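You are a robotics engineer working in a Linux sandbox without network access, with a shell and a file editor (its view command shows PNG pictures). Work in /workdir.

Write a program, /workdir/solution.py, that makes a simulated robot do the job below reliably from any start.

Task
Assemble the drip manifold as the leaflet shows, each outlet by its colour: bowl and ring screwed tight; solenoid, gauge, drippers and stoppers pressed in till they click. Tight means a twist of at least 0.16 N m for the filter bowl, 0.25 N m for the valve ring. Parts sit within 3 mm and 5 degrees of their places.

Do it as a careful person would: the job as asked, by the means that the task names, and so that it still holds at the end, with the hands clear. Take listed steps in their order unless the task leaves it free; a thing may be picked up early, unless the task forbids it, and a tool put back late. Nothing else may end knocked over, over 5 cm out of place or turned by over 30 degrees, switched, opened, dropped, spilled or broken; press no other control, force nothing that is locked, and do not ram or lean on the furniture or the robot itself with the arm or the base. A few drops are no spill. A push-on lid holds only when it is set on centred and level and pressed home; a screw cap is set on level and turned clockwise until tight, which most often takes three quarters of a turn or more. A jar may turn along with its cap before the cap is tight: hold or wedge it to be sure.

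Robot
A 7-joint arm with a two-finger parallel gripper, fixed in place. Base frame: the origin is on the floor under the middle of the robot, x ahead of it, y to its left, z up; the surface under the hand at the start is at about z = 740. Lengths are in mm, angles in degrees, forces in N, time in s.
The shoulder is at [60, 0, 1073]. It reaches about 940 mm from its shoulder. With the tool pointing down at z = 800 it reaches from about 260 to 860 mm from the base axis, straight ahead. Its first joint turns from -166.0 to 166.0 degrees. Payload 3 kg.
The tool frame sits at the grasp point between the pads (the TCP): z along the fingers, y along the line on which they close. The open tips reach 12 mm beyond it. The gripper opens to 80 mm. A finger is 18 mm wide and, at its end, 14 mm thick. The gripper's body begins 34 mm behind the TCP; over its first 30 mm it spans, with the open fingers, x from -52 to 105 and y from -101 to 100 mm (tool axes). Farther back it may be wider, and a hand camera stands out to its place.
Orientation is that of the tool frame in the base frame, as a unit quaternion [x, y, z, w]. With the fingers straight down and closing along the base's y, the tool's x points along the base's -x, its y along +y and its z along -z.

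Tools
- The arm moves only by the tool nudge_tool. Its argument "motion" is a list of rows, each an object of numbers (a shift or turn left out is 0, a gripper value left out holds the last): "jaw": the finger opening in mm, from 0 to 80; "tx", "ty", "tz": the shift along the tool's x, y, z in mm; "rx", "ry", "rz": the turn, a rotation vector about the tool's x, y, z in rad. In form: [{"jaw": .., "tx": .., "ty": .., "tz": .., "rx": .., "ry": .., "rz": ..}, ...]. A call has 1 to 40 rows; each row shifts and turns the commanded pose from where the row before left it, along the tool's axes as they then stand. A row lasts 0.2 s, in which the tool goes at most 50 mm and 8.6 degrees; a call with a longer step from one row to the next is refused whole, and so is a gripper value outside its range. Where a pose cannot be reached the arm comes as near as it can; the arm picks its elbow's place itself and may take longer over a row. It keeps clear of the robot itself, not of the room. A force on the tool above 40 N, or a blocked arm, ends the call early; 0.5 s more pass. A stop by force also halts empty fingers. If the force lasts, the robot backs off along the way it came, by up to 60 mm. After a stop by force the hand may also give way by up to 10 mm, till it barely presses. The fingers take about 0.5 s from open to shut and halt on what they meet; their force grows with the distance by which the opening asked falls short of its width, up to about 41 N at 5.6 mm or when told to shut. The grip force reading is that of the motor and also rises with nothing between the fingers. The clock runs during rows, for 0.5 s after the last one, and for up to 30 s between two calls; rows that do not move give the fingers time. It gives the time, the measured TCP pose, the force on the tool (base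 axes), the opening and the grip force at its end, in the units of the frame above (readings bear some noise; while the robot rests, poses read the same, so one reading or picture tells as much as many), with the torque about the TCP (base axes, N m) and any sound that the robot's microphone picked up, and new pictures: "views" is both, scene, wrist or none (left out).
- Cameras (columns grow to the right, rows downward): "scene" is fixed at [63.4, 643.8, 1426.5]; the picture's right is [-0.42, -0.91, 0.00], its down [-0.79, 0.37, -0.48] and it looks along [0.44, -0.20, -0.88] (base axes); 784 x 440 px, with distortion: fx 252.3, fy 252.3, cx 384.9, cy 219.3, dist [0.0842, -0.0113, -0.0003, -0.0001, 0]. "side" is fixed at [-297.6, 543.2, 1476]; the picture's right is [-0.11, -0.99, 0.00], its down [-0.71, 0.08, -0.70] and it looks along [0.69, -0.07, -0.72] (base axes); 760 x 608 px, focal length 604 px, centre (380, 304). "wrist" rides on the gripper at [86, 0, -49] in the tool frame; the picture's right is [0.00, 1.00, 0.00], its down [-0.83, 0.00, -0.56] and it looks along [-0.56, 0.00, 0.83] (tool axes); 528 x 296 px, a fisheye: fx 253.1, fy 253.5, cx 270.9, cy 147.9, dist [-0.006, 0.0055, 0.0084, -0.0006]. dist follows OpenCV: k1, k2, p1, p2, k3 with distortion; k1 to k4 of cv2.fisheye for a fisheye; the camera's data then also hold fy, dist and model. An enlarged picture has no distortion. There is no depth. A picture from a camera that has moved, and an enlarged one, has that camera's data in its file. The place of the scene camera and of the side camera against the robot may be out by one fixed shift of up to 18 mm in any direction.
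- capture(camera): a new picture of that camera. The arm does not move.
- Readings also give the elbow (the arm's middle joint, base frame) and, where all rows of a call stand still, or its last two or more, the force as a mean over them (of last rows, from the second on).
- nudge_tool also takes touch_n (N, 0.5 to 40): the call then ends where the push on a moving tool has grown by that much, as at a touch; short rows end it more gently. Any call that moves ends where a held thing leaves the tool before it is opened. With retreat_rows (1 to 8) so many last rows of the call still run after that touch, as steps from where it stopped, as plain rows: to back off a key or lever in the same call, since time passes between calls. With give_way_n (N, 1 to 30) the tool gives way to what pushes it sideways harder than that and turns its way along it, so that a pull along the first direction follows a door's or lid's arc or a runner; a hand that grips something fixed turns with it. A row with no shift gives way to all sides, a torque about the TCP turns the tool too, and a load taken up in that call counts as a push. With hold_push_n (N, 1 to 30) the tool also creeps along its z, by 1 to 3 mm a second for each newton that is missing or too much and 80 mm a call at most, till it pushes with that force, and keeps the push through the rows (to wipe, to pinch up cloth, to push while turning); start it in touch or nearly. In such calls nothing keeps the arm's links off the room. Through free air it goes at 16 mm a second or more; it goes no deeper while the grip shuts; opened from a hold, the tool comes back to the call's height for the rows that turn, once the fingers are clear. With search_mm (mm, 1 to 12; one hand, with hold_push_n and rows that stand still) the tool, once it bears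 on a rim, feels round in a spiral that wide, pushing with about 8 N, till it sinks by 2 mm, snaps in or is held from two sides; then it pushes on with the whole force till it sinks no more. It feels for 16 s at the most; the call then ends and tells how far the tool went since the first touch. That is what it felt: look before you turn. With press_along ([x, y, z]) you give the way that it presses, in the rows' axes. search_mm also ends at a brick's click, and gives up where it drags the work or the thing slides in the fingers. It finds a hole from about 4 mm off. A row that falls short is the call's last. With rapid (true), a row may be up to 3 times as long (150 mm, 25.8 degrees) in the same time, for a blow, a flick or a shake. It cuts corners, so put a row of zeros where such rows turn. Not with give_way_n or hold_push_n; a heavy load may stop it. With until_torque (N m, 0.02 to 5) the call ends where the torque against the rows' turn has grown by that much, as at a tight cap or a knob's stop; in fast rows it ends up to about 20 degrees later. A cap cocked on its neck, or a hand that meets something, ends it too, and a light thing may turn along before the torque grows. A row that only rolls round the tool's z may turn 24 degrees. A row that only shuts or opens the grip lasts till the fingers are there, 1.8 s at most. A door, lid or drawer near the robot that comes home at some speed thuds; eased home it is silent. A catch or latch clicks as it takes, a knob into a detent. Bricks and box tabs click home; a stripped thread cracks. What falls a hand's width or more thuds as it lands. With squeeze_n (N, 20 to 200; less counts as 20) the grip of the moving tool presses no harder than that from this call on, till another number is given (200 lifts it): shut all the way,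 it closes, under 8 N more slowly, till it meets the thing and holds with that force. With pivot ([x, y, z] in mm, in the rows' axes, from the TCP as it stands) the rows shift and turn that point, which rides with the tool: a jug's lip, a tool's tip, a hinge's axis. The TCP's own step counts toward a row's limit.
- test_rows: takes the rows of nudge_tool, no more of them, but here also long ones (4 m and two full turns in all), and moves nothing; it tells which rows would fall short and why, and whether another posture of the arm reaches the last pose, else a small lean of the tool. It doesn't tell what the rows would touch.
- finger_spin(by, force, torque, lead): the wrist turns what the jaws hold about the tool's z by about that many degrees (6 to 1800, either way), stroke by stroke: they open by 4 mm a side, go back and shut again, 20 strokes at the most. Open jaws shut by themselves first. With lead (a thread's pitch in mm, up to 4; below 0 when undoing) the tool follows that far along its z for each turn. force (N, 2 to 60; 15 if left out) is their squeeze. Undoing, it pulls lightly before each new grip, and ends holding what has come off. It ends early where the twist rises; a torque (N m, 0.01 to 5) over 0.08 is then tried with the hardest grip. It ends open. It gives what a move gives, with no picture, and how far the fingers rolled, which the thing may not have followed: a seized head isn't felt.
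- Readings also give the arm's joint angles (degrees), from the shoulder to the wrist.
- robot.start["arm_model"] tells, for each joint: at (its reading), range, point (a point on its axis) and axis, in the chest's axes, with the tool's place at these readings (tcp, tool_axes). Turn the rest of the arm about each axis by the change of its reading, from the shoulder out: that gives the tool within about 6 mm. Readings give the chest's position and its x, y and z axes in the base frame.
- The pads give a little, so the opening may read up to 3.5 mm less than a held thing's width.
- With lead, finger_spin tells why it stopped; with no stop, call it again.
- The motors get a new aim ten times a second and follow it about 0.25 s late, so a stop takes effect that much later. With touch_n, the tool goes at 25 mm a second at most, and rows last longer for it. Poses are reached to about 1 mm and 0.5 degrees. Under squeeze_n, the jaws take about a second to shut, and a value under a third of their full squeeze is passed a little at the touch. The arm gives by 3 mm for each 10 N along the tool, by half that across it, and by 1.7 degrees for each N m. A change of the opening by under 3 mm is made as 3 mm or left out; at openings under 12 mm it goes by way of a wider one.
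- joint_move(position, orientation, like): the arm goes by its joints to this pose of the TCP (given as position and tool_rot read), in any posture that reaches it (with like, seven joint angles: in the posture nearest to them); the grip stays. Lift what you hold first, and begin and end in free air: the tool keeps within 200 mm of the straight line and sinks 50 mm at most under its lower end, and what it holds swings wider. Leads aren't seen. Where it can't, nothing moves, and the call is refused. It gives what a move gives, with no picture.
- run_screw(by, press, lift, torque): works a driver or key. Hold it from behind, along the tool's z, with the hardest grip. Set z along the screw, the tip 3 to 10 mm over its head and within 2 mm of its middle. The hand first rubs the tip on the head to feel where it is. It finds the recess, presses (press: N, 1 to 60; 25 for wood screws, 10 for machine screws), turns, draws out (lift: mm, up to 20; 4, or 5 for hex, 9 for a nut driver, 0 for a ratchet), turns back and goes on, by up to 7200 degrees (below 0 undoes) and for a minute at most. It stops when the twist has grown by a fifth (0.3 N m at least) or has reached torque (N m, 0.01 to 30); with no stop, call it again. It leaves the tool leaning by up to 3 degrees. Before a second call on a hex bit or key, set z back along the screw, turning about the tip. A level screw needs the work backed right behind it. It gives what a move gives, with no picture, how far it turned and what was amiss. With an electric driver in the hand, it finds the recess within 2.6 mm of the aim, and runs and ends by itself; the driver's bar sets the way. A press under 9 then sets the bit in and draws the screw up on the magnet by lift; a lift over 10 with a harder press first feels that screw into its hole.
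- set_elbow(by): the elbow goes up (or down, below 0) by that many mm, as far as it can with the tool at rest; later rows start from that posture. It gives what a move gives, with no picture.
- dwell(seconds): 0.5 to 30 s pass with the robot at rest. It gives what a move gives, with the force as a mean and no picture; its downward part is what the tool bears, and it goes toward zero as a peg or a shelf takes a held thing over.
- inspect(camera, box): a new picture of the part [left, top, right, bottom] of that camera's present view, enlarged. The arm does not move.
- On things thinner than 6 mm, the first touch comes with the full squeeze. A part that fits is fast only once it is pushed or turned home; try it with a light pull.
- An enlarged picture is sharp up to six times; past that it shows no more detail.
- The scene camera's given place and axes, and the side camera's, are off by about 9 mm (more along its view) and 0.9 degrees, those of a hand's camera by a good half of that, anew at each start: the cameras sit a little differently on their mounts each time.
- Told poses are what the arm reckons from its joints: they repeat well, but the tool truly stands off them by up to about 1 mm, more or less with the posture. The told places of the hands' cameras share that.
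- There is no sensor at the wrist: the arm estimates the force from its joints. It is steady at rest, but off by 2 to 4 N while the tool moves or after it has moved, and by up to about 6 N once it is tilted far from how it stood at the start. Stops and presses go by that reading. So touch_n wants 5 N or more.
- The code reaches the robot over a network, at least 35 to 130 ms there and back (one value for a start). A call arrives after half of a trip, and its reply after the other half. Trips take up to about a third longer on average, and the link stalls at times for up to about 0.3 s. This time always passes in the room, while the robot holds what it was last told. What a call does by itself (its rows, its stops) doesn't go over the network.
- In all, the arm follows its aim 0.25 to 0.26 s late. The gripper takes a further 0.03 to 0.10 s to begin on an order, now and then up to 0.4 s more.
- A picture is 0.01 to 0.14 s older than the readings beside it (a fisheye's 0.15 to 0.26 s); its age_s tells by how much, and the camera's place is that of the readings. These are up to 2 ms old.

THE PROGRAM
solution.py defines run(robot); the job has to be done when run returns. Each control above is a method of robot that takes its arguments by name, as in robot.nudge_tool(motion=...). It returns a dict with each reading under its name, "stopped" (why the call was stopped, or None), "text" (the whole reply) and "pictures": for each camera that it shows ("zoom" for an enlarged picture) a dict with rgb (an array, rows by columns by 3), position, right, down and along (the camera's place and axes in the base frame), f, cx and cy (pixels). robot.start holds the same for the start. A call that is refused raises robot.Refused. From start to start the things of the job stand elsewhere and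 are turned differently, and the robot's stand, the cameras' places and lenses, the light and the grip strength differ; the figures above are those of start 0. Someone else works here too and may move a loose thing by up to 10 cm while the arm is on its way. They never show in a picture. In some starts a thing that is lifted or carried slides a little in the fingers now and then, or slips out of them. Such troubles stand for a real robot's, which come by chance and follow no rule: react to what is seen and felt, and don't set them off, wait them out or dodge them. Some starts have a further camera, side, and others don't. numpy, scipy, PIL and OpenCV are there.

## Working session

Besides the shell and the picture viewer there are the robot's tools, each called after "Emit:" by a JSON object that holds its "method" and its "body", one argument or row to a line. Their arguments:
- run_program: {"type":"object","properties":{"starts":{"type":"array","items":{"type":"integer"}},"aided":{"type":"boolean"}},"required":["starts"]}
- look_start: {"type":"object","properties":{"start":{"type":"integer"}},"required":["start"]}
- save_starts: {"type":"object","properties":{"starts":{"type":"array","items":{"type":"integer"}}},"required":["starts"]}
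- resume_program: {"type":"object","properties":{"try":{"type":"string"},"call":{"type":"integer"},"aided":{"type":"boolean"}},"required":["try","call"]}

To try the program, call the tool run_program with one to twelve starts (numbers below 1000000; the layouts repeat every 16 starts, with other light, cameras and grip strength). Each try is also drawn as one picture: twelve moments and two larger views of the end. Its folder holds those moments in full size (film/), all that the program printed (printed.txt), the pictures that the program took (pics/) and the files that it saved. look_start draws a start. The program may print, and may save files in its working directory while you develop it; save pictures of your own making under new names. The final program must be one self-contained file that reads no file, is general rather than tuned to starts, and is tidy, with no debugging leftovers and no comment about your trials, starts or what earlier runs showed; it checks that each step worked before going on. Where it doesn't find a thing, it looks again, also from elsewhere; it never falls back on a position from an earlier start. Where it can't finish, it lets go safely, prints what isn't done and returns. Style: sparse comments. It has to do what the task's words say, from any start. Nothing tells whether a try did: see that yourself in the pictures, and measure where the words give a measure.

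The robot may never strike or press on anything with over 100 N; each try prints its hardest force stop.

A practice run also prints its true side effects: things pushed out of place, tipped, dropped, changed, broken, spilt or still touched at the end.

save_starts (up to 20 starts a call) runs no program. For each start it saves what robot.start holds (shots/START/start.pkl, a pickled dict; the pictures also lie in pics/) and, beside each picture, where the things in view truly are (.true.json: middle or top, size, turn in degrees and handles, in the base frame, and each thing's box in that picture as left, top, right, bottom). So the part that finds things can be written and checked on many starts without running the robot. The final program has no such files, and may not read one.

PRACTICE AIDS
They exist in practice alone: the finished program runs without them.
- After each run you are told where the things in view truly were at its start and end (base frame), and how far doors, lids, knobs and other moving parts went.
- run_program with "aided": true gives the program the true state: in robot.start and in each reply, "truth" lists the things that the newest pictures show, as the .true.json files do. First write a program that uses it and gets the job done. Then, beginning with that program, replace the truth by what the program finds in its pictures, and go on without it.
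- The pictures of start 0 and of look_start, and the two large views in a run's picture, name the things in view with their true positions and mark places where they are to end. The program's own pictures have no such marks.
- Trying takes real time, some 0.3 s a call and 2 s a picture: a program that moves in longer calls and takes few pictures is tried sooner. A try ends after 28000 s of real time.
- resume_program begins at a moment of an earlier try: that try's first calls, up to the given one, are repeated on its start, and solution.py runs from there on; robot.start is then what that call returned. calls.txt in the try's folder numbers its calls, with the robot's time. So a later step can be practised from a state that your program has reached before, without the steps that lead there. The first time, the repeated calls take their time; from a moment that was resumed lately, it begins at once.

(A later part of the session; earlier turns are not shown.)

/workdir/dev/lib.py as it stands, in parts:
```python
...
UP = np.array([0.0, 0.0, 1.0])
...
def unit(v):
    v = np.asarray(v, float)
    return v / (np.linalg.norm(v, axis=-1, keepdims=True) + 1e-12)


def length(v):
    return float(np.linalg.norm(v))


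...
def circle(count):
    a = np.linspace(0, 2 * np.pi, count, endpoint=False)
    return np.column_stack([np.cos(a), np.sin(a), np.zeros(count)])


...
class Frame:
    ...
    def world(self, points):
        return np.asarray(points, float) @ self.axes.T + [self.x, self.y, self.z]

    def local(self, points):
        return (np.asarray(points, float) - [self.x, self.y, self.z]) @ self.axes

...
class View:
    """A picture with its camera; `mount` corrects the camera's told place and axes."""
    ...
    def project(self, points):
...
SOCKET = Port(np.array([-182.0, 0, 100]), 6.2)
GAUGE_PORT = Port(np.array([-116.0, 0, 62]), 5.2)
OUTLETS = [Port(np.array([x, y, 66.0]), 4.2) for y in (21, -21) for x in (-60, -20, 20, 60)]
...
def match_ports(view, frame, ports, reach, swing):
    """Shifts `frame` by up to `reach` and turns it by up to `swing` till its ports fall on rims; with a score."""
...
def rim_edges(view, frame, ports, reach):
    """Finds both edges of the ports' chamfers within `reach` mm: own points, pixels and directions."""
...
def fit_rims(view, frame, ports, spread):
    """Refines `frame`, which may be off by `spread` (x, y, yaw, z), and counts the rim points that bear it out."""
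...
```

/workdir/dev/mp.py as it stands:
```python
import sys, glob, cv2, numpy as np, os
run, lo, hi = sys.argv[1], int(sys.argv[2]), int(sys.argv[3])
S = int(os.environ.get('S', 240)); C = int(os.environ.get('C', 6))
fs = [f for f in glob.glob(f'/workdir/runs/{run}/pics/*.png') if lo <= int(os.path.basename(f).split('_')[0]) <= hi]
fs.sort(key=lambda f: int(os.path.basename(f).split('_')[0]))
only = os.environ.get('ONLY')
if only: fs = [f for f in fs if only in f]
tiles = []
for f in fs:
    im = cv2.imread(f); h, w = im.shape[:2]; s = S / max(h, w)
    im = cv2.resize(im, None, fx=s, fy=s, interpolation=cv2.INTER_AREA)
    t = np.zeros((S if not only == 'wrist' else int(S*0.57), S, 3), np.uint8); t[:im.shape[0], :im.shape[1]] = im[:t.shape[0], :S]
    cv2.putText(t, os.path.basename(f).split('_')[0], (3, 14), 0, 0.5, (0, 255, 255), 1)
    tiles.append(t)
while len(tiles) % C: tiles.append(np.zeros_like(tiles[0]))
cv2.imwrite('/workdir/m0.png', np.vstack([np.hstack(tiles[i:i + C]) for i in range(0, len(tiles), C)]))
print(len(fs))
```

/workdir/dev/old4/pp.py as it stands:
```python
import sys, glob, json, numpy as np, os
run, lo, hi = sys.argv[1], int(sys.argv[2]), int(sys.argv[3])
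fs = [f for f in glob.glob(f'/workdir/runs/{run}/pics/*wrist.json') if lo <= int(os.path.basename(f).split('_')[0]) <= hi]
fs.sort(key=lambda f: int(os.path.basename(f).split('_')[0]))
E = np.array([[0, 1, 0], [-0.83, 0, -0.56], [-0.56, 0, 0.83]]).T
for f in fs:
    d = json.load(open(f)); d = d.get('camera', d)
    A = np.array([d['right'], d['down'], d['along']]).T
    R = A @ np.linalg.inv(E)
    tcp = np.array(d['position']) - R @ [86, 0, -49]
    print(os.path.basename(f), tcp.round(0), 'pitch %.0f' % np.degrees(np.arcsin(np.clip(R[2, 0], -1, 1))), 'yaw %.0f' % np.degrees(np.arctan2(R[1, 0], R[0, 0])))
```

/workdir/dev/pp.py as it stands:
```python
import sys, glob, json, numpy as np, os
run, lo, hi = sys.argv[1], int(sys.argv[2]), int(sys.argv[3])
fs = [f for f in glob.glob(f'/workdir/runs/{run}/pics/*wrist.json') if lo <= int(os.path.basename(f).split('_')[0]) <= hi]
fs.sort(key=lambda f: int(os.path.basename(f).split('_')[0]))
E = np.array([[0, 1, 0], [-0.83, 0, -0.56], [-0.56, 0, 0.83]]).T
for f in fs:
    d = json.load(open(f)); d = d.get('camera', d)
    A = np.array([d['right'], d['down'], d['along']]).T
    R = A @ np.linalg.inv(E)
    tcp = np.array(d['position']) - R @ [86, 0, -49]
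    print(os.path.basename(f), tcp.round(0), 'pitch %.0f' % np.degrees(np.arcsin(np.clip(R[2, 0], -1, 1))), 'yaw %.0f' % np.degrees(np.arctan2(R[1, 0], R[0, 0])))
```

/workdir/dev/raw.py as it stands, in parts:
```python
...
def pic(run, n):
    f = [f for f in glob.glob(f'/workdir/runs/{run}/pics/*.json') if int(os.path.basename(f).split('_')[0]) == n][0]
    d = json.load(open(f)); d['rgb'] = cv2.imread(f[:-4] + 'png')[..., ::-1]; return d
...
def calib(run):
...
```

View /workdir/m0.png

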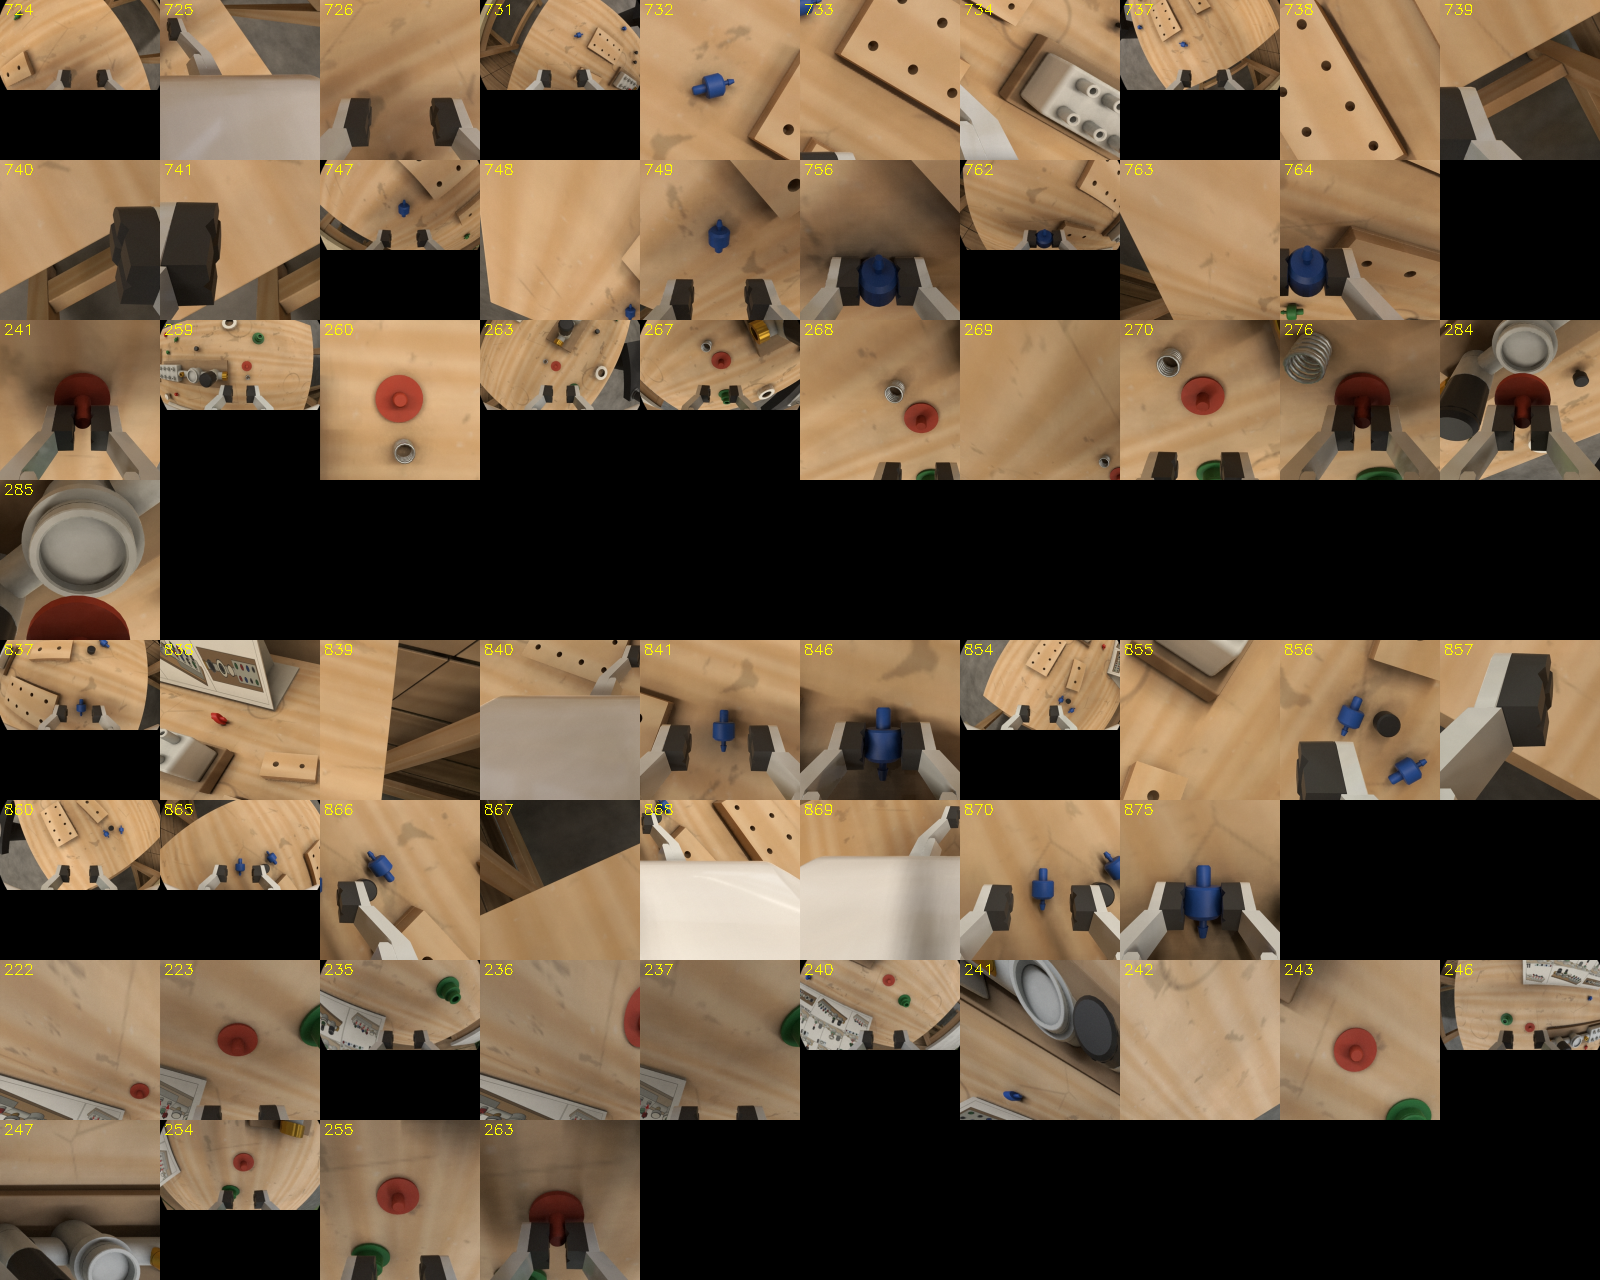

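Emit:
{"method": "run_program", "body": {
  "starts": [224,225,226,227,240,241,242,243,228,229,230,231]
}}

```text
start 224: the program ran to its end; ended at 605 s after 439 calls; force stops 0; side effects: none; picture: runs/031_start224/film.png
truly, at the start (base frame, mm): filter screen middle [369.0, 741.0, 775.0], turned -96.0 degrees; valve diaphragm middle [258.0, 789.0, 749.0], turned 127.0 degrees; diaphragm spring middle [324.0, 711.0, 749.0], turned 100.0 degrees; valve bonnet middle [132.0, 687.0, 756.0], turned 115.0 degrees; filter bowl middle [16.0, 615.0, 763.0], turned -159.0 degrees; valve ring middle [100.0, 559.0, 749.0], turned -71.0 degrees; valve solenoid middle [747.0, 291.0, 753.0], turned -137.0 degrees; pressure gauge middle [688.0, 175.0, 758.0], turned -149.0 degrees; red dripper middle [319.0, 293.0, 750.0], turned -149.0 degrees; blue dripper middle [716.0, 469.0, 750.0], turned -167.0 degrees; black outlet stopper middle [679.0, 91.0, 750.0], turned -105.0 degrees; green dripper middle [497.0, 502.0, 750.0], turned -129.0 degrees; green dripper middle [546.0, 297.0, 750.0], turned -108.0 degrees; red dripper middle [543.0, 552.0, 750.0], turned 100.0 degrees; blue dripper middle [749.0, 397.0, 750.0], turned 85.0 degrees; black outlet stopper middle [575.0, 462.0, 752.0], turned -165.0 degrees
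truly, at the end (base frame, mm): filter screen middle [251.0, 602.0, 805.0], turned -95.0 degrees; valve diaphragm middle [263.0, 872.0, 749.0], turned 131.0 degrees; diaphragm spring middle [324.0, 711.0, 749.0], turned 100.0 degrees; valve bonnet middle [132.0, 687.0, 756.0], turned 115.0 degrees; filter bowl middle [250.0, 602.0, 826.0], turned -149.0 degrees; valve ring middle [100.0, 559.0, 749.0], turned -71.0 degrees; valve solenoid middle [747.0, 291.0, 753.0], turned -137.0 degrees; pressure gauge middle [688.0, 175.0, 758.0], turned -149.0 degrees; red dripper middle [319.0, 293.0, 750.0], turned -149.0 degrees; blue dripper middle [716.0, 469.0, 750.0], turned -167.0 degrees; black outlet stopper middle [679.0, 91.0, 750.0], turned -105.0 degrees; green dripper middle [497.0, 502.0, 750.0], turned -129.0 degrees; green dripper middle [546.0, 297.0, 750.0], turned -108.0 degrees; red dripper middle [543.0, 552.0, 750.0], turned 100.0 degrees; blue dripper middle [749.0, 397.0, 750.0], turned 85.0 degrees; black outlet stopper middle [575.0, 462.0, 752.0], turned -165.0 degrees
Stopped, as the diaphragm couldn't be fitted (the diaphragm lies where the hand can't take it). Not fitted: diaphragm, spring, bonnet, valve ring, solenoid, gauge, green dripper, red dripper, blue dripper, black stopper, red dripper, blue dripper, black stopper, green dripper.

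start 225: the program ran to its end; ended at 1141 s after 1031 calls; force stops 1, the hardest at 40 N; side effects: none; picture: runs/031_start225/film.png
truly, at the start (base frame, mm): filter screen middle [510.0, 570.0, 775.0], turned 118.0 degrees; valve diaphragm middle [414.0, 275.0, 749.0], turned -152.0 degrees; diaphragm spring middle [444.0, 188.0, 749.0], turned -28.0 degrees; valve bonnet middle [752.0, 446.0, 756.0], turned 70.0 degrees; filter bowl middle [614.0, 377.0, 763.0], turned 10.0 degrees; valve ring middle [410.0, 390.0, 749.0], turned -33.0 degrees; valve solenoid middle [352.0, -87.0, 753.0], turned -45.0 degrees; pressure gauge middle [330.0, -181.0, 758.0], turned 122.0 degrees; red dripper middle [546.0, -370.0, 750.0], turned -105.0 degrees; blue dripper middle [376.0, -285.0, 750.0], turned -115.0 degrees; black outlet stopper middle [450.0, -52.0, 752.0], turned -175.0 degrees; green dripper middle [662.0, 84.0, 750.0], turned 166.0 degrees; green dripper middle [372.0, 143.0, 750.0], turned 29.0 degrees; red dripper middle [496.0, -430.0, 750.0], turned -139.0 degrees; blue dripper middle [739.0, -175.0, 750.0], turned -94.0 degrees; black outlet stopper middle [349.0, -21.0, 752.0], turned 57.0 degrees
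truly, at the end (base frame, mm): filter screen middle [547.0, 252.0, 805.0], turned 77.0 degrees; valve diaphragm middle [548.0, 176.0, 810.0], turned -155.0 degrees; diaphragm spring middle [549.0, 176.0, 814.0], turned -12.0 degrees; valve bonnet middle [548.0, 176.0, 824.0], turned 172.0 degrees; filter bowl middle [548.0, 253.0, 826.0], turned 66.0 degrees; valve ring middle [548.0, 175.0, 807.0], turned -93.0 degrees; valve solenoid middle [548.0, 176.0, 855.0], turned -19.0 degrees; pressure gauge middle [548.0, 109.0, 808.0], turned -77.0 degrees; red dripper middle [570.0, 13.0, 813.0], turned -48.0 degrees; blue dripper middle [528.0, 13.0, 813.0], turned -90.0 degrees; black outlet stopper middle [570.0, -67.0, 807.0], turned 137.0 degrees; green dripper middle [570.0, 53.0, 813.0], turned -6.0 degrees; green dripper middle [528.0, -67.0, 813.0], turned -91.0 degrees; red dripper middle [528.0, 53.0, 813.0], turned -100.0 degrees; blue dripper middle [570.0, -27.0, 813.0], turned -38.0 degrees; black outlet stopper middle [528.0, -27.0, 807.0], turned 83.0 degrees

start 226: the program ran to its end; ended at 1310 s after 1086 calls; force stops 0; side effects: none; picture: runs/031_start226/film.png
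truly, at the start (base frame, mm): filter screen middle [270.0, 697.0, 775.0], turned -35.0 degrees; valve diaphragm middle [187.0, 439.0, 749.0], turned -106.0 degrees; diaphragm spring middle [349.0, 312.0, 749.0], turned 87.0 degrees; valve bonnet middle [209.0, 552.0, 756.0], turned 130.0 degrees; filter bowl middle [257.0, 610.0, 763.0], turned -37.0 degrees; valve ring middle [310.0, 436.0, 749.0], turned -51.0 degrees; valve solenoid middle [809.0, 178.0, 753.0], turned -40.0 degrees; pressure gauge middle [795.0, 78.0, 758.0], turned -132.0 degrees; red dripper middle [873.0, 334.0, 750.0], turned 18.0 degrees; blue dripper middle [831.0, 292.0, 750.0], turned -99.0 degrees; black outlet stopper middle [766.0, 131.0, 752.0], turned -111.0 degrees; green dripper middle [667.0, 400.0, 750.0], turned 24.0 degrees; green dripper middle [457.0, 264.0, 750.0], turned 38.0 degrees; red dripper middle [460.0, 195.0, 750.0], turned -43.0 degrees; blue dripper middle [698.0, 204.0, 750.0], turned -119.0 degrees; black outlet stopper middle [508.0, 284.0, 752.0], turned -166.0 degrees
truly, at the end (base frame, mm): filter screen middle [354.0, 564.0, 805.0], turned -65.0 degrees; valve diaphragm middle [409.0, 508.0, 810.0], turned -102.0 degrees; diaphragm spring middle [410.0, 507.0, 814.0], turned 105.0 degrees; valve bonnet middle [409.0, 507.0, 824.0], turned 129.0 degrees; filter bowl middle [354.0, 564.0, 826.0], turned 67.0 degrees; valve ring middle [409.0, 508.0, 807.0], turned -6.0 degrees; valve solenoid middle [409.0, 507.0, 855.0], turned 8.0 degrees; pressure gauge middle [455.0, 461.0, 808.0], turned 103.0 degrees; red dripper middle [873.0, 334.0, 750.0], turned 18.0 degrees; blue dripper middle [843.0, 346.0, 750.0], turned -6.0 degrees; black outlet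 stopper middle [594.0, 351.0, 807.0], turned -85.0 degrees; green dripper middle [667.0, 400.0, 750.0], turned 24.0 degrees; green dripper middle [510.0, 436.0, 813.0], turned -23.0 degrees; red dripper middle [538.0, 408.0, 813.0], turned -37.0 degrees; blue dripper middle [566.0, 379.0, 813.0], turned -24.0 degrees; black outlet stopper middle [508.0, 284.0, 752.0], turned -166.0 degrees
Stopped, as the red dripper couldn't be fitted (the red dripper lies where the hand can't take it). Not fitted: red dripper, blue dripper, black stopper, green dripper.

start 227: the program ran to its end; ended at 1185 s after 1016 calls; force stops 0; side effects: none; picture: runs/031_start227/film.png
truly, at the start (base frame, mm): filter screen middle [381.0, 286.0, 775.0], turned -74.0 degrees; valve diaphragm middle [384.0, 546.0, 749.0], turned -105.0 degrees; diaphragm spring middle [340.0, 434.0, 749.0], turned -73.0 degrees; valve bonnet middle [438.0, 466.0, 756.0], turned -110.0 degrees; filter bowl middle [547.0, 444.0, 763.0], turned 108.0 degrees; valve ring middle [423.0, 194.0, 749.0], turned 90.0 degrees; valve solenoid middle [698.0, -283.0, 753.0], turned -41.0 degrees; pressure gauge middle [671.0, -379.0, 758.0], turned -12.0 degrees; red dripper middle [661.0, -139.0, 750.0], turned 69.0 degrees; blue dripper middle [378.0, -330.0, 750.0], turned 106.0 degrees; black outlet stopper middle [456.0, 63.0, 752.0], turned -56.0 degrees; green dripper middle [377.0, -112.0, 750.0], turned 10.0 degrees; green dripper middle [430.0, -107.0, 750.0], turned -99.0 degrees; red dripper middle [645.0, -37.0, 750.0], turned 12.0 degrees; blue dripper middle [340.0, -201.0, 750.0], turned -66.0 degrees; black outlet stopper middle [455.0, -352.0, 752.0], turned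 -111.0 degrees
truly, at the end (base frame, mm): filter screen middle [552.0, 249.0, 805.0], turned -112.0 degrees; valve diaphragm middle [552.0, 172.0, 810.0], turned -174.0 degrees; diaphragm spring middle [552.0, 172.0, 814.0], turned -113.0 degrees; valve bonnet middle [552.0, 171.0, 824.0], turned -155.0 degrees; filter bowl middle [553.0, 250.0, 826.0], turned 133.0 degrees; valve ring middle [552.0, 172.0, 807.0], turned 106.0 degrees; valve solenoid middle [552.0, 171.0, 855.0], turned -107.0 degrees; pressure gauge middle [552.0, 106.0, 808.0], turned -152.0 degrees; red dripper middle [572.0, 9.0, 813.0], turned -50.0 degrees; blue dripper middle [572.0, -31.0, 813.0], turned -49.0 degrees; black outlet stopper middle [572.0, -71.0, 807.0], turned -106.0 degrees; green dripper middle [572.0, 49.0, 813.0], turned -49.0 degrees; green dripper middle [530.0, -70.0, 813.0], turned -91.0 degrees; red dripper middle [530.0, 50.0, 813.0], turned -122.0 degrees; blue dripper middle [530.0, 10.0, 813.0], turned -113.0 degrees; black outlet stopper middle [530.0, -30.0, 807.0], turned -71.0 degrees

start 240: the program ran to its end; ended at 1341 s after 1157 calls; force stops 0; side effects: none; picture: runs/031_start240/film.png
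truly, at the start (base frame, mm): filter screen middle [369.0, 741.0, 775.0], turned -96.0 degrees; valve diaphragm middle [258.0, 789.0, 749.0], turned 127.0 degrees; diaphragm spring middle [324.0, 711.0, 749.0], turned 100.0 degrees; valve bonnet middle [132.0, 687.0, 756.0], turned 115.0 degrees; filter bowl middle [16.0, 615.0, 763.0], turned -159.0 degrees; valve ring middle [100.0, 559.0, 749.0], turned -71.0 degrees; valve solenoid middle [747.0, 291.0, 753.0], turned -137.0 degrees; pressure gauge middle [688.0, 175.0, 758.0], turned -149.0 degrees; red dripper middle [319.0, 293.0, 750.0], turned -149.0 degrees; blue dripper middle [716.0, 469.0, 750.0], turned -167.0 degrees; black outlet stopper middle [679.0, 91.0, 750.0], turned -105.0 degrees; green dripper middle [497.0, 502.0, 750.0], turned -129.0 degrees; green dripper middle [546.0, 297.0, 750.0], turned -108.0 degrees; red dripper middle [543.0, 552.0, 750.0], turned 100.0 degrees; blue dripper middle [749.0, 397.0, 750.0], turned 85.0 degrees; black outlet stopper middle [575.0, 462.0, 752.0], turned -165.0 degrees
truly, at the end (base frame, mm): filter screen middle [249.0, 601.0, 805.0], turned -91.0 degrees; valve diaphragm middle [304.0, 545.0, 810.0], turned 102.0 degrees; diaphragm spring middle [304.0, 545.0, 814.0], turned 67.0 degrees; valve bonnet middle [304.0, 545.0, 824.0], turned 75.0 degrees; filter bowl middle [249.0, 601.0, 826.0], turned -150.0 degrees; valve ring middle [304.0, 545.0, 807.0], turned -43.0 degrees; valve solenoid middle [304.0, 545.0, 855.0], turned -68.0 degrees; pressure gauge middle [350.0, 499.0, 808.0], turned 85.0 degrees; red dripper middle [432.0, 445.0, 813.0], turned -3.0 degrees; blue dripper middle [402.0, 415.0, 813.0], turned -77.0 degrees; black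 outlet stopper middle [431.0, 387.0, 807.0], turned -79.0 degrees; green dripper middle [404.0, 473.0, 813.0], turned -16.0 degrees; green dripper middle [459.0, 359.0, 813.0], turned -46.0 degrees; red dripper middle [374.0, 444.0, 813.0], turned -85.0 degrees; blue dripper middle [460.0, 417.0, 813.0], turned -16.0 degrees; black outlet stopper middle [489.0, 388.0, 807.0], turned 175.0 degrees

start 241: the program ran to its end; ended at 1172 s after 1061 calls; force stops 0; side effects: none; picture: runs/031_start241/film.png
truly, at the start (base frame, mm): filter screen middle [510.0, 570.0, 775.0], turned 118.0 degrees; valve diaphragm middle [414.0, 275.0, 749.0], turned -152.0 degrees; diaphragm spring middle [444.0, 188.0, 749.0], turned -28.0 degrees; valve bonnet middle [752.0, 446.0, 756.0], turned 70.0 degrees; filter bowl middle [614.0, 377.0, 763.0], turned 10.0 degrees; valve ring middle [410.0, 390.0, 749.0], turned -33.0 degrees; valve solenoid middle [352.0, -87.0, 753.0], turned -45.0 degrees; pressure gauge middle [330.0, -181.0, 758.0], turned 122.0 degrees; red dripper middle [546.0, -370.0, 750.0], turned -105.0 degrees; blue dripper middle [376.0, -285.0, 750.0], turned -115.0 degrees; black outlet stopper middle [450.0, -52.0, 752.0], turned -175.0 degrees; green dripper middle [662.0, 84.0, 750.0], turned 166.0 degrees; green dripper middle [372.0, 143.0, 750.0], turned 29.0 degrees; red dripper middle [496.0, -430.0, 750.0], turned -139.0 degrees; blue dripper middle [739.0, -175.0, 750.0], turned -94.0 degrees; black outlet stopper middle [349.0, -21.0, 752.0], turned 57.0 degrees
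truly, at the end (base frame, mm): filter screen middle [545.0, 247.0, 805.0], turned 114.0 degrees; valve diaphragm middle [546.0, 169.0, 810.0], turned -146.0 degrees; diaphragm spring middle [546.0, 169.0, 814.0], turned -6.0 degrees; valve bonnet middle [546.0, 169.0, 824.0], turned 150.0 degrees; filter bowl middle [545.0, 248.0, 826.0], turned 50.0 degrees; valve ring middle [546.0, 170.0, 807.0], turned -91.0 degrees; valve solenoid middle [546.0, 169.0, 855.0], turned -20.0 degrees; pressure gauge middle [547.0, 104.0, 808.0], turned -77.0 degrees; red dripper middle [526.0, 48.0, 813.0], turned -111.0 degrees; blue dripper middle [526.0, 8.0, 813.0], turned -72.0 degrees; black outlet stopper middle [569.0, -72.0, 807.0], turned 137.0 degrees; green dripper middle [568.0, 48.0, 813.0], turned -84.0 degrees; green dripper middle [527.0, -72.0, 813.0], turned -46.0 degrees; red dripper middle [568.0, 8.0, 813.0], turned -37.0 degrees; blue dripper middle [569.0, -32.0, 813.0], turned -39.0 degrees; black outlet stopper middle [527.0, -32.0, 807.0], turned 83.0 degrees

start 242: the program ran to its end; ended at 915 s after 753 calls; force stops 0; side effects: none; picture: runs/031_start242/film.png
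truly, at the start (base frame, mm): filter screen middle [270.0, 697.0, 775.0], turned -35.0 degrees; valve diaphragm middle [187.0, 439.0, 749.0], turned -106.0 degrees; diaphragm spring middle [349.0, 312.0, 749.0], turned 87.0 degrees; valve bonnet middle [209.0, 552.0, 756.0], turned 130.0 degrees; filter bowl middle [257.0, 610.0, 763.0], turned -37.0 degrees; valve ring middle [310.0, 436.0, 749.0], turned -51.0 degrees; valve solenoid middle [809.0, 178.0, 753.0], turned -40.0 degrees; pressure gauge middle [795.0, 78.0, 758.0], turned -132.0 degrees; red dripper middle [873.0, 334.0, 750.0], turned 18.0 degrees; blue dripper middle [831.0, 292.0, 750.0], turned -99.0 degrees; black outlet stopper middle [766.0, 131.0, 752.0], turned -111.0 degrees; green dripper middle [667.0, 400.0, 750.0], turned 24.0 degrees; green dripper middle [457.0, 264.0, 750.0], turned 38.0 degrees; red dripper middle [460.0, 195.0, 750.0], turned -43.0 degrees; blue dripper middle [698.0, 204.0, 750.0], turned -119.0 degrees; black outlet stopper middle [508.0, 284.0, 752.0], turned -166.0 degrees
truly, at the end (base frame, mm): filter screen middle [352.0, 566.0, 805.0], turned -65.0 degrees; valve diaphragm middle [407.0, 511.0, 810.0], turned -116.0 degrees; diaphragm spring middle [407.0, 511.0, 814.0], turned 112.0 degrees; valve bonnet middle [408.0, 511.0, 824.0], turned 130.0 degrees; filter bowl middle [352.0, 565.0, 826.0], turned 89.0 degrees; valve ring middle [407.0, 510.0, 807.0], turned -3.0 degrees; valve solenoid middle [414.0, 330.0, 754.0], turned 28.0 degrees; pressure gauge middle [795.0, 78.0, 758.0], turned -132.0 degrees; red dripper middle [873.0, 334.0, 750.0], turned 18.0 degrees; blue dripper middle [831.0, 292.0, 750.0], turned -99.0 degrees; black outlet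 stopper middle [766.0, 131.0, 752.0], turned -111.0 degrees; green dripper middle [667.0, 400.0, 750.0], turned 24.0 degrees; green dripper middle [457.0, 264.0, 750.0], turned 38.0 degrees; red dripper middle [460.0, 195.0, 750.0], turned -43.0 degrees; blue dripper middle [698.0, 204.0, 750.0], turned -119.0 degrees; black outlet stopper middle [508.0, 284.0, 752.0], turned -166.0 degrees
Stopped, as the solenoid couldn't be fitted (the port isn't where it was). Not fitted: solenoid, gauge, green dripper, red dripper, blue dripper, black stopper, red dripper, blue dripper, black stopper, green dripper.

start 243: the program ran to its end; ended at 1310 s after 1114 calls; force stops 0; side effects: none; picture: runs/031_start243/film.png
truly, at the start (base frame, mm): filter screen middle [381.0, 286.0, 775.0], turned -74.0 degrees; valve diaphragm middle [384.0, 546.0, 749.0], turned -105.0 degrees; diaphragm spring middle [340.0, 434.0, 749.0], turned -73.0 degrees; valve bonnet middle [438.0, 466.0, 756.0], turned -110.0 degrees; filter bowl middle [547.0, 444.0, 763.0], turned 108.0 degrees; valve ring middle [423.0, 194.0, 749.0], turned 90.0 degrees; valve solenoid middle [698.0, -283.0, 753.0], turned -41.0 degrees; pressure gauge middle [671.0, -379.0, 758.0], turned -12.0 degrees; red dripper middle [661.0, -139.0, 750.0], turned 69.0 degrees; blue dripper middle [378.0, -330.0, 750.0], turned 106.0 degrees; black outlet stopper middle [456.0, 63.0, 752.0], turned -56.0 degrees; green dripper middle [377.0, -112.0, 750.0], turned 10.0 degrees; green dripper middle [430.0, -107.0, 750.0], turned -99.0 degrees; red dripper middle [645.0, -37.0, 750.0], turned 12.0 degrees; blue dripper middle [340.0, -201.0, 750.0], turned -66.0 degrees; black outlet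 stopper middle [455.0, -352.0, 752.0], turned -111.0 degrees
truly, at the end (base frame, mm): filter screen middle [550.0, 252.0, 805.0], turned -108.0 degrees; valve diaphragm middle [550.0, 174.0, 810.0], turned -174.0 degrees; diaphragm spring middle [550.0, 174.0, 814.0], turned -112.0 degrees; valve bonnet middle [550.0, 175.0, 824.0], turned -145.0 degrees; filter bowl middle [550.0, 252.0, 826.0], turned 133.0 degrees; valve ring middle [550.0, 174.0, 807.0], turned 106.0 degrees; valve solenoid middle [550.0, 175.0, 855.0], turned -65.0 degrees; pressure gauge middle [550.0, 108.0, 808.0], turned -152.0 degrees; red dripper middle [571.0, 12.0, 813.0], turned -48.0 degrees; blue dripper middle [529.0, 12.0, 813.0], turned -92.0 degrees; black outlet stopper middle [571.0, -68.0, 807.0], turned -107.0 degrees; green dripper middle [571.0, 52.0, 813.0], turned -51.0 degrees; green dripper middle [529.0, -68.0, 813.0], turned -68.0 degrees; red dripper middle [529.0, 52.0, 813.0], turned -120.0 degrees; blue dripper middle [571.0, -28.0, 813.0], turned -61.0 degrees; black outlet stopper middle [529.0, -28.0, 807.0], turned -73.0 degrees

start 228: the program ran to its end; ended at 1269 s after 1140 calls; force stops 0; side effects: none; picture: runs/031_start228/film.png
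truly, at the start (base frame, mm): filter screen middle [280.0, 816.0, 775.0], turned -38.0 degrees; valve diaphragm middle [232.0, 396.0, 749.0], turned -9.0 degrees; diaphragm spring middle [403.0, 647.0, 749.0], turned -129.0 degrees; valve bonnet middle [328.0, 322.0, 756.0], turned -56.0 degrees; filter bowl middle [398.0, 278.0, 763.0], turned -3.0 degrees; valve ring middle [205.0, 596.0, 749.0], turned 117.0 degrees; valve solenoid middle [705.0, 319.0, 753.0], turned 83.0 degrees; pressure gauge middle [579.0, -8.0, 758.0], turned 65.0 degrees; red dripper middle [541.0, 163.0, 750.0], turned -100.0 degrees; blue dripper middle [479.0, 176.0, 750.0], turned 46.0 degrees; black outlet stopper middle [379.0, 213.0, 752.0], turned 113.0 degrees; green dripper middle [535.0, 37.0, 750.0], turned 104.0 degrees; green dripper middle [825.0, 315.0, 750.0], turned -161.0 degrees; red dripper middle [824.0, 53.0, 750.0], turned -31.0 degrees; blue dripper middle [635.0, 204.0, 750.0], turned -54.0 degrees; black outlet stopper middle [695.0, 137.0, 752.0], turned 122.0 degrees
truly, at the end (base frame, mm): filter screen middle [355.0, 494.0, 805.0], turned -134.0 degrees; valve diaphragm middle [409.0, 438.0, 810.0], turned -56.0 degrees; diaphragm spring middle [409.0, 438.0, 814.0], turned -133.0 degrees; valve bonnet middle [408.0, 438.0, 824.0], turned -41.0 degrees; filter bowl middle [354.0, 494.0, 826.0], turned 42.0 degrees; valve ring middle [409.0, 439.0, 807.0], turned 111.0 degrees; valve solenoid middle [408.0, 438.0, 855.0], turned -27.0 degrees; pressure gauge middle [456.0, 392.0, 808.0], turned -30.0 degrees; red dripper middle [481.0, 338.0, 813.0], turned -54.0 degrees; blue dripper middle [568.0, 311.0, 813.0], turned -34.0 degrees; black outlet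 stopper middle [538.0, 281.0, 807.0], turned 73.0 degrees; green dripper middle [511.0, 368.0, 813.0], turned 2.0 degrees; green dripper middle [566.0, 253.0, 813.0], turned -46.0 degrees; red dripper middle [539.0, 339.0, 813.0], turned 29.0 degrees; blue dripper middle [510.0, 310.0, 813.0], turned -65.0 degrees; black outlet stopper middle [596.0, 283.0, 807.0], turned 172.0 degrees

start 229: the program ran to its end; ended at 1081 s after 953 calls; force stops 0; side effects: none; picture: runs/031_start229/film.png
truly, at the start (base frame, mm): filter screen middle [621.0, 18.0, 775.0], turned 138.0 degrees; valve diaphragm middle [590.0, -174.0, 749.0], turned 104.0 degrees; diaphragm spring middle [695.0, -291.0, 749.0], turned -179.0 degrees; valve bonnet middle [498.0, 7.0, 756.0], turned 94.0 degrees; filter bowl middle [607.0, -358.0, 763.0], turned -100.0 degrees; valve ring middle [816.0, -259.0, 749.0], turned -65.0 degrees; valve solenoid middle [43.0, -467.0, 753.0], turned 20.0 degrees; pressure gauge middle [318.0, -797.0, 758.0], turned 123.0 degrees; red dripper middle [461.0, -442.0, 750.0], turned 63.0 degrees; blue dripper middle [208.0, -291.0, 750.0], turned 33.0 degrees; black outlet stopper middle [238.0, -376.0, 752.0], turned -8.0 degrees; green dripper middle [53.0, -714.0, 750.0], turned -62.0 degrees; green dripper middle [314.0, -706.0, 750.0], turned 6.0 degrees; red dripper middle [-105.0, -620.0, 750.0], turned -151.0 degrees; blue dripper middle [-38.0, -504.0, 750.0], turned 130.0 degrees; black outlet stopper middle [183.0, -603.0, 752.0], turned -55.0 degrees
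truly, at the end (base frame, mm): filter screen middle [497.0, -285.0, 805.0], turned 73.0 degrees; valve diaphragm middle [441.0, -340.0, 810.0], turned 55.0 degrees; diaphragm spring middle [441.0, -340.0, 814.0], turned -177.0 degrees; valve bonnet middle [442.0, -340.0, 824.0], turned 19.0 degrees; filter bowl middle [497.0, -285.0, 826.0], turned -10.0 degrees; valve ring middle [441.0, -340.0, 807.0], turned -11.0 degrees; valve solenoid middle [442.0, -340.0, 855.0], turned -66.0 degrees; pressure gauge middle [394.0, -386.0, 808.0], turned -118.0 degrees; red dripper middle [340.0, -411.0, 813.0], turned -143.0 degrees; blue dripper middle [311.0, -439.0, 813.0], turned -161.0 degrees; black outlet stopper middle [283.0, -467.0, 807.0], turned 27.0 degrees; green dripper middle [254.0, -495.0, 813.0], turned -127.0 degrees; green dripper middle [369.0, -441.0, 813.0], turned -93.0 degrees; red dripper middle [341.0, -469.0, 813.0], turned -108.0 degrees; blue dripper middle [312.0, -497.0, 813.0], turned -39.0 degrees; black outlet stopper middle [284.0, -525.0, 807.0], turned -32.0 degrees

start 230: the program ran to its end; ended at 1257 s after 1096 calls; force stops 0; side effects: none; picture: runs/031_start230/film.png
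truly, at the start (base frame, mm): filter screen middle [666.0, 536.0, 775.0], turned -60.0 degrees; valve diaphragm middle [671.0, 182.0, 749.0], turned -95.0 degrees; diaphragm spring middle [710.0, 330.0, 749.0], turned -179.0 degrees; valve bonnet middle [436.0, 433.0, 756.0], turned -40.0 degrees; filter bowl middle [651.0, 409.0, 763.0], turned 149.0 degrees; valve ring middle [368.0, 248.0, 749.0], turned 130.0 degrees; valve solenoid middle [693.0, -121.0, 753.0], turned -120.0 degrees; pressure gauge middle [762.0, -235.0, 758.0], turned 113.0 degrees; red dripper middle [451.0, 122.0, 750.0], turned 139.0 degrees; blue dripper middle [327.0, -236.0, 750.0], turned -48.0 degrees; black outlet stopper middle [423.0, -51.0, 752.0], turned -57.0 degrees; green dripper middle [778.0, -339.0, 750.0], turned 115.0 degrees; green dripper middle [684.0, -203.0, 750.0], turned 136.0 degrees; red dripper middle [723.0, -301.0, 750.0], turned -21.0 degrees; blue dripper middle [546.0, -455.0, 750.0], turned -118.0 degrees; black outlet stopper middle [377.0, -80.0, 752.0], turned -77.0 degrees
truly, at the end (base frame, mm): filter screen middle [549.0, 200.0, 805.0], turned -142.0 degrees; valve diaphragm middle [549.0, 121.0, 810.0], turned -105.0 degrees; diaphragm spring middle [549.0, 122.0, 814.0], turned 106.0 degrees; valve bonnet middle [549.0, 122.0, 824.0], turned -80.0 degrees; filter bowl middle [549.0, 200.0, 826.0], turned 174.0 degrees; valve ring middle [549.0, 122.0, 807.0], turned 11.0 degrees; valve solenoid middle [549.0, 122.0, 855.0], turned -63.0 degrees; pressure gauge middle [549.0, 56.0, 808.0], turned -42.0 degrees; red dripper middle [528.0, 0.0, 813.0], turned -75.0 degrees; blue dripper middle [528.0, -40.0, 813.0], turned -88.0 degrees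; black outlet stopper middle [529.0, -80.0, 807.0], turned -24.0 degrees; green dripper middle [529.0, -120.0, 813.0], turned -114.0 degrees; green dripper middle [570.0, 0.0, 813.0], turned -52.0 degrees; red dripper middle [570.0, -40.0, 813.0], turned -39.0 degrees; blue dripper middle [571.0, -80.0, 813.0], turned -61.0 degrees; black outlet stopper middle [571.0, -120.0, 807.0], turned -7.0 degrees

start 231: the program ran to its end; ended at 1180 s after 1025 calls; force stops 0; side effects: none; picture: runs/031_start231/film.png
truly, at the start (base frame, mm): filter screen middle [-2.0, 761.0, 775.0], turned 115.0 degrees; valve diaphragm middle [272.0, 698.0, 749.0], turned -130.0 degrees; diaphragm spring middle [364.0, 277.0, 749.0], turned -102.0 degrees; valve bonnet middle [225.0, 792.0, 756.0], turned -86.0 degrees; filter bowl middle [219.0, 429.0, 763.0], turned 100.0 degrees; valve ring middle [102.0, 512.0, 749.0], turned 112.0 degrees; valve solenoid middle [699.0, 82.0, 753.0], turned 17.0 degrees; pressure gauge middle [420.0, 162.0, 758.0], turned 159.0 degrees; red dripper middle [444.0, 101.0, 750.0], turned -40.0 degrees; blue dripper middle [573.0, 483.0, 750.0], turned -41.0 degrees; black outlet stopper middle [607.0, -23.0, 752.0], turned 41.0 degrees; green dripper middle [315.0, 361.0, 750.0], turned 147.0 degrees; green dripper middle [308.0, 260.0, 750.0], turned 19.0 degrees; red dripper middle [490.0, 59.0, 750.0], turned -8.0 degrees; blue dripper middle [670.0, 169.0, 750.0], turned -6.0 degrees; black outlet stopper middle [422.0, 260.0, 752.0], turned -14.0 degrees
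truly, at the end (base frame, mm): filter screen middle [285.0, 567.0, 805.0], turned 105.0 degrees; valve diaphragm middle [339.0, 511.0, 810.0], turned -120.0 degrees; diaphragm spring middle [339.0, 512.0, 814.0], turned -57.0 degrees; valve bonnet middle [339.0, 511.0, 824.0], turned -66.0 degrees; filter bowl middle [284.0, 567.0, 826.0], turned 140.0 degrees; valve ring middle [339.0, 511.0, 807.0], turned 71.0 degrees; valve solenoid middle [339.0, 511.0, 855.0], turned 6.0 degrees; pressure gauge middle [386.0, 465.0, 808.0], turned 4.0 degrees; red dripper middle [468.0, 411.0, 813.0], turned -7.0 degrees; blue dripper middle [439.0, 382.0, 813.0], turned -76.0 degrees; black outlet stopper middle [525.0, 355.0, 807.0], turned 96.0 degrees; green dripper middle [495.0, 325.0, 813.0], turned -46.0 degrees; green dripper middle [440.0, 440.0, 813.0], turned -6.0 degrees; red dripper middle [410.0, 410.0, 813.0], turned 171.0 degrees; blue dripper middle [497.0, 383.0, 813.0], turned -17.0 degrees; black outlet stopper middle [467.0, 354.0, 807.0], turned 36.0 degrees
```

```bash
cd /workdir/dev; python pp.py 031_start242 380 2000; C=10 S=160 python mp.py 031_start242 400 760
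```

```text
461_wrist.json [803. 182. 818.] pitch -0 yaw -40
484_wrist.json [387. 338. 819.] pitch -0 yaw -14
499_wrist.json [380. 321. 818.] pitch 44 yaw -13
514_wrist.json [411. 371. 954.] pitch 30 yaw -105
518_wrist.json [377. 350. 953.] pitch 30 yaw -15
524_wrist.json [329. 340. 818.] pitch 45 yaw 165
71
```

View /workdir/m0.png

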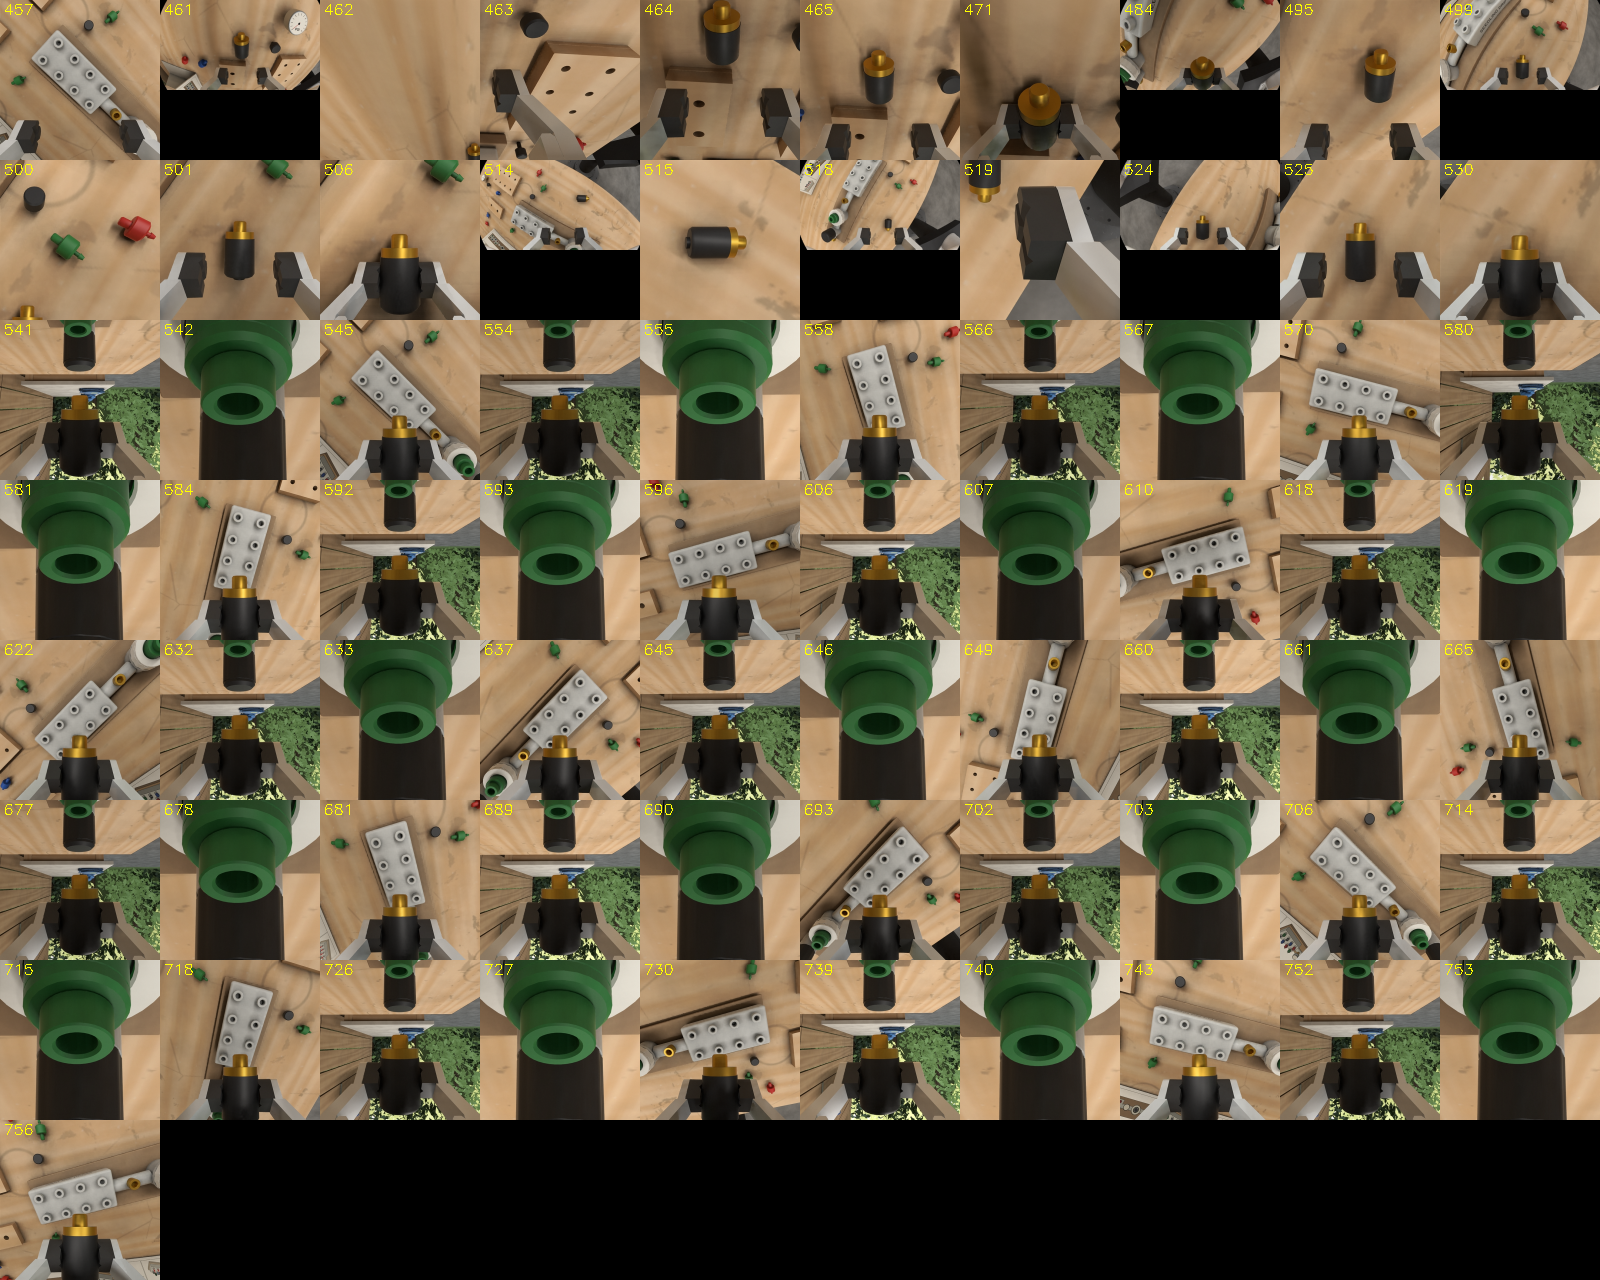

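```bash
cd /workdir/dev; cat raw.py; ls ../runs/031_start242/pics | grep png | head -16 | tr '\n' ' '; ls ../runs/031_start242/pics | grep png | awk -F_ '$1>=330 && $1<=460' | tr '\n' ' '
```

```text
from data2 import *
import json, glob
E = np.array([[0, 1, 0], [-0.83, 0, -0.56], [-0.56, 0, 0.83]]).T
def pic(run, n):
    f = [f for f in glob.glob(f'/workdir/runs/{run}/pics/*.json') if int(os.path.basename(f).split('_')[0]) == n][0]
    d = json.load(open(f)); d['rgb'] = cv2.imread(f[:-4] + 'png')[..., ::-1]; return d
def names(run):
    return sorted((int(os.path.basename(f).split('_')[0]), os.path.basename(f).split('_')[1][:-5]) for f in glob.glob(f'/workdir/runs/{run}/pics/*.json'))
def calib(run):
    N = [x for x in names(run) if x[0] > 0]
    frame = spot_manifold(View(pic(run, N[0][0])))[0]
    Z = [n for n, k in N if k == 'zoom'][1:5]
    views = [View(pic(run, n)) for n in Z]
    frame, mount = fit_mount(views, frame)
    top = views[0].project(frame.world(grid((-70, 70), (-5, 5), 55, 5)))
    grey = np.median(views[0].sample(views[0].image, top), 0)
    return frame, mount, grey.mean() / grey
000_scene.png 000_side.png 000_wrist.png 003_wrist.png 007_wrist.png 008_zoom.png 011_zoom.png 015_zoom.png 018_zoom.png 022_zoom.png 026_wrist.png 027_zoom.png 028_zoom.png 029_zoom.png 030_zoom.png 031_zoom.png 336_zoom.png 337_zoom.png 355_zoom.png 360_wrist.png 361_zoom.png 362_zoom.png 369_zoom.png 376_zoom.png 377_zoom.png 457_zoom.png 
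```

```bash
cd /workdir/dev; export OMP_NUM_THREADS=1 OPENBLAS_NUM_THREADS=1; cat > s242.py <<'E'
from raw import *
run='031_start242'
frame,mount,gain=calib(run); print(frame,mount,gain)
v=View(pic(run,457),mount,gain)
ports=[GAUGE_PORT,*OUTLETS]
f=match_ports(v,frame,ports,17,10)[0]; f,s=fit_rims(v,f,ports,[3,3,1.5,.5]); print(f,s)
frame=replace(f,z=frame.z)
tiles=[]
for n in (377,542,555,581,753):
    v=View(pic(run,n),mount,gain)
    f,sc=match_ports(v,frame,[SOCKET],6,0)
    g,s=fit_rims(v,f,[SOCKET],[2,2,.3,.1])
    print(n,frame.local(f.world(SOCKET.top))-SOCKET.top,sc,frame.local(g.world(SOCKET.top))-SOCKET.top,s,v.image.shape, length(v.eye-frame.world(SOCKET.top)), unit(v.eye-frame.world(SOCKET.top))[2])
    im=np.ascontiguousarray(np.clip(v.image*2,0,255).astype(np.uint8)[...,::-1])
    for fr,c in ((frame,(255,0,0)),(f,(0,0,255))):
        for lip in (0,1):
            for p in v.project(fr.world(SOCKET.top-lip*UP+(SOCKET.radius+1-lip)*circle(32))): cv2.circle(im,tuple(np.round(p).astype(int)),1,c,-1)
    e=rim_edges(v,f,[SOCKET],0.7); print(len(e[0]))
    for p in e[1]: cv2.circle(im,tuple(np.round(p).astype(int)),2,(0,255,255),-1)
    tiles.append(im[100:-100,100:-100] if 0 else im)
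cv2.imwrite('/workdir/m0.png',np.hstack([cv2.resize(t,(530,530)) for t in tiles[:3]]))
E
python s242.py
```

```text
Frame(x=np.float64(536.6136204755716), y=np.float64(382.0831730563611), yaw=np.float64(314.95909719118714), z=np.float64(739.9951434066912)) [-0.08  1.84  0.2   0.3  -0.25  0.35] [0.97 0.99 1.04]
Frame(x=np.float64(535.8806346594822), y=np.float64(382.2270595656686), yaw=np.float64(315.21439691976565), z=np.float64(739.8836621579021)) 219
377 [-0.   0.5  0. ] 0.8348422050476074 [-0.28  0.9   0.01] 43 (528, 528, 3) 144.89409427736067 0.8168909932685473
50
542 [-2.  0.  0.] 0.7856625318527222 [-2.43  0.6   0.02] 42 (528, 528, 3) 113.75373492785414 0.5193484197235637
39
555 [-2.  0.  0.] 0.7799391746520996 [-2.5   0.51  0.02] 41 (528, 528, 3) 113.05727353044144 0.5137108287738729
41
581 [-2.  0.  0.] 0.7655308246612549 [-2.25  0.5   0.02] 42 (528, 528, 3) 112.3222081122391 0.48338388992361664
41
753 [-2.   0.5  0. ] 0.7742413282394409 [-2.26  0.73  0.02] 42 (528, 528, 3) 113.82236250998783 0.5120027305251778
40
```

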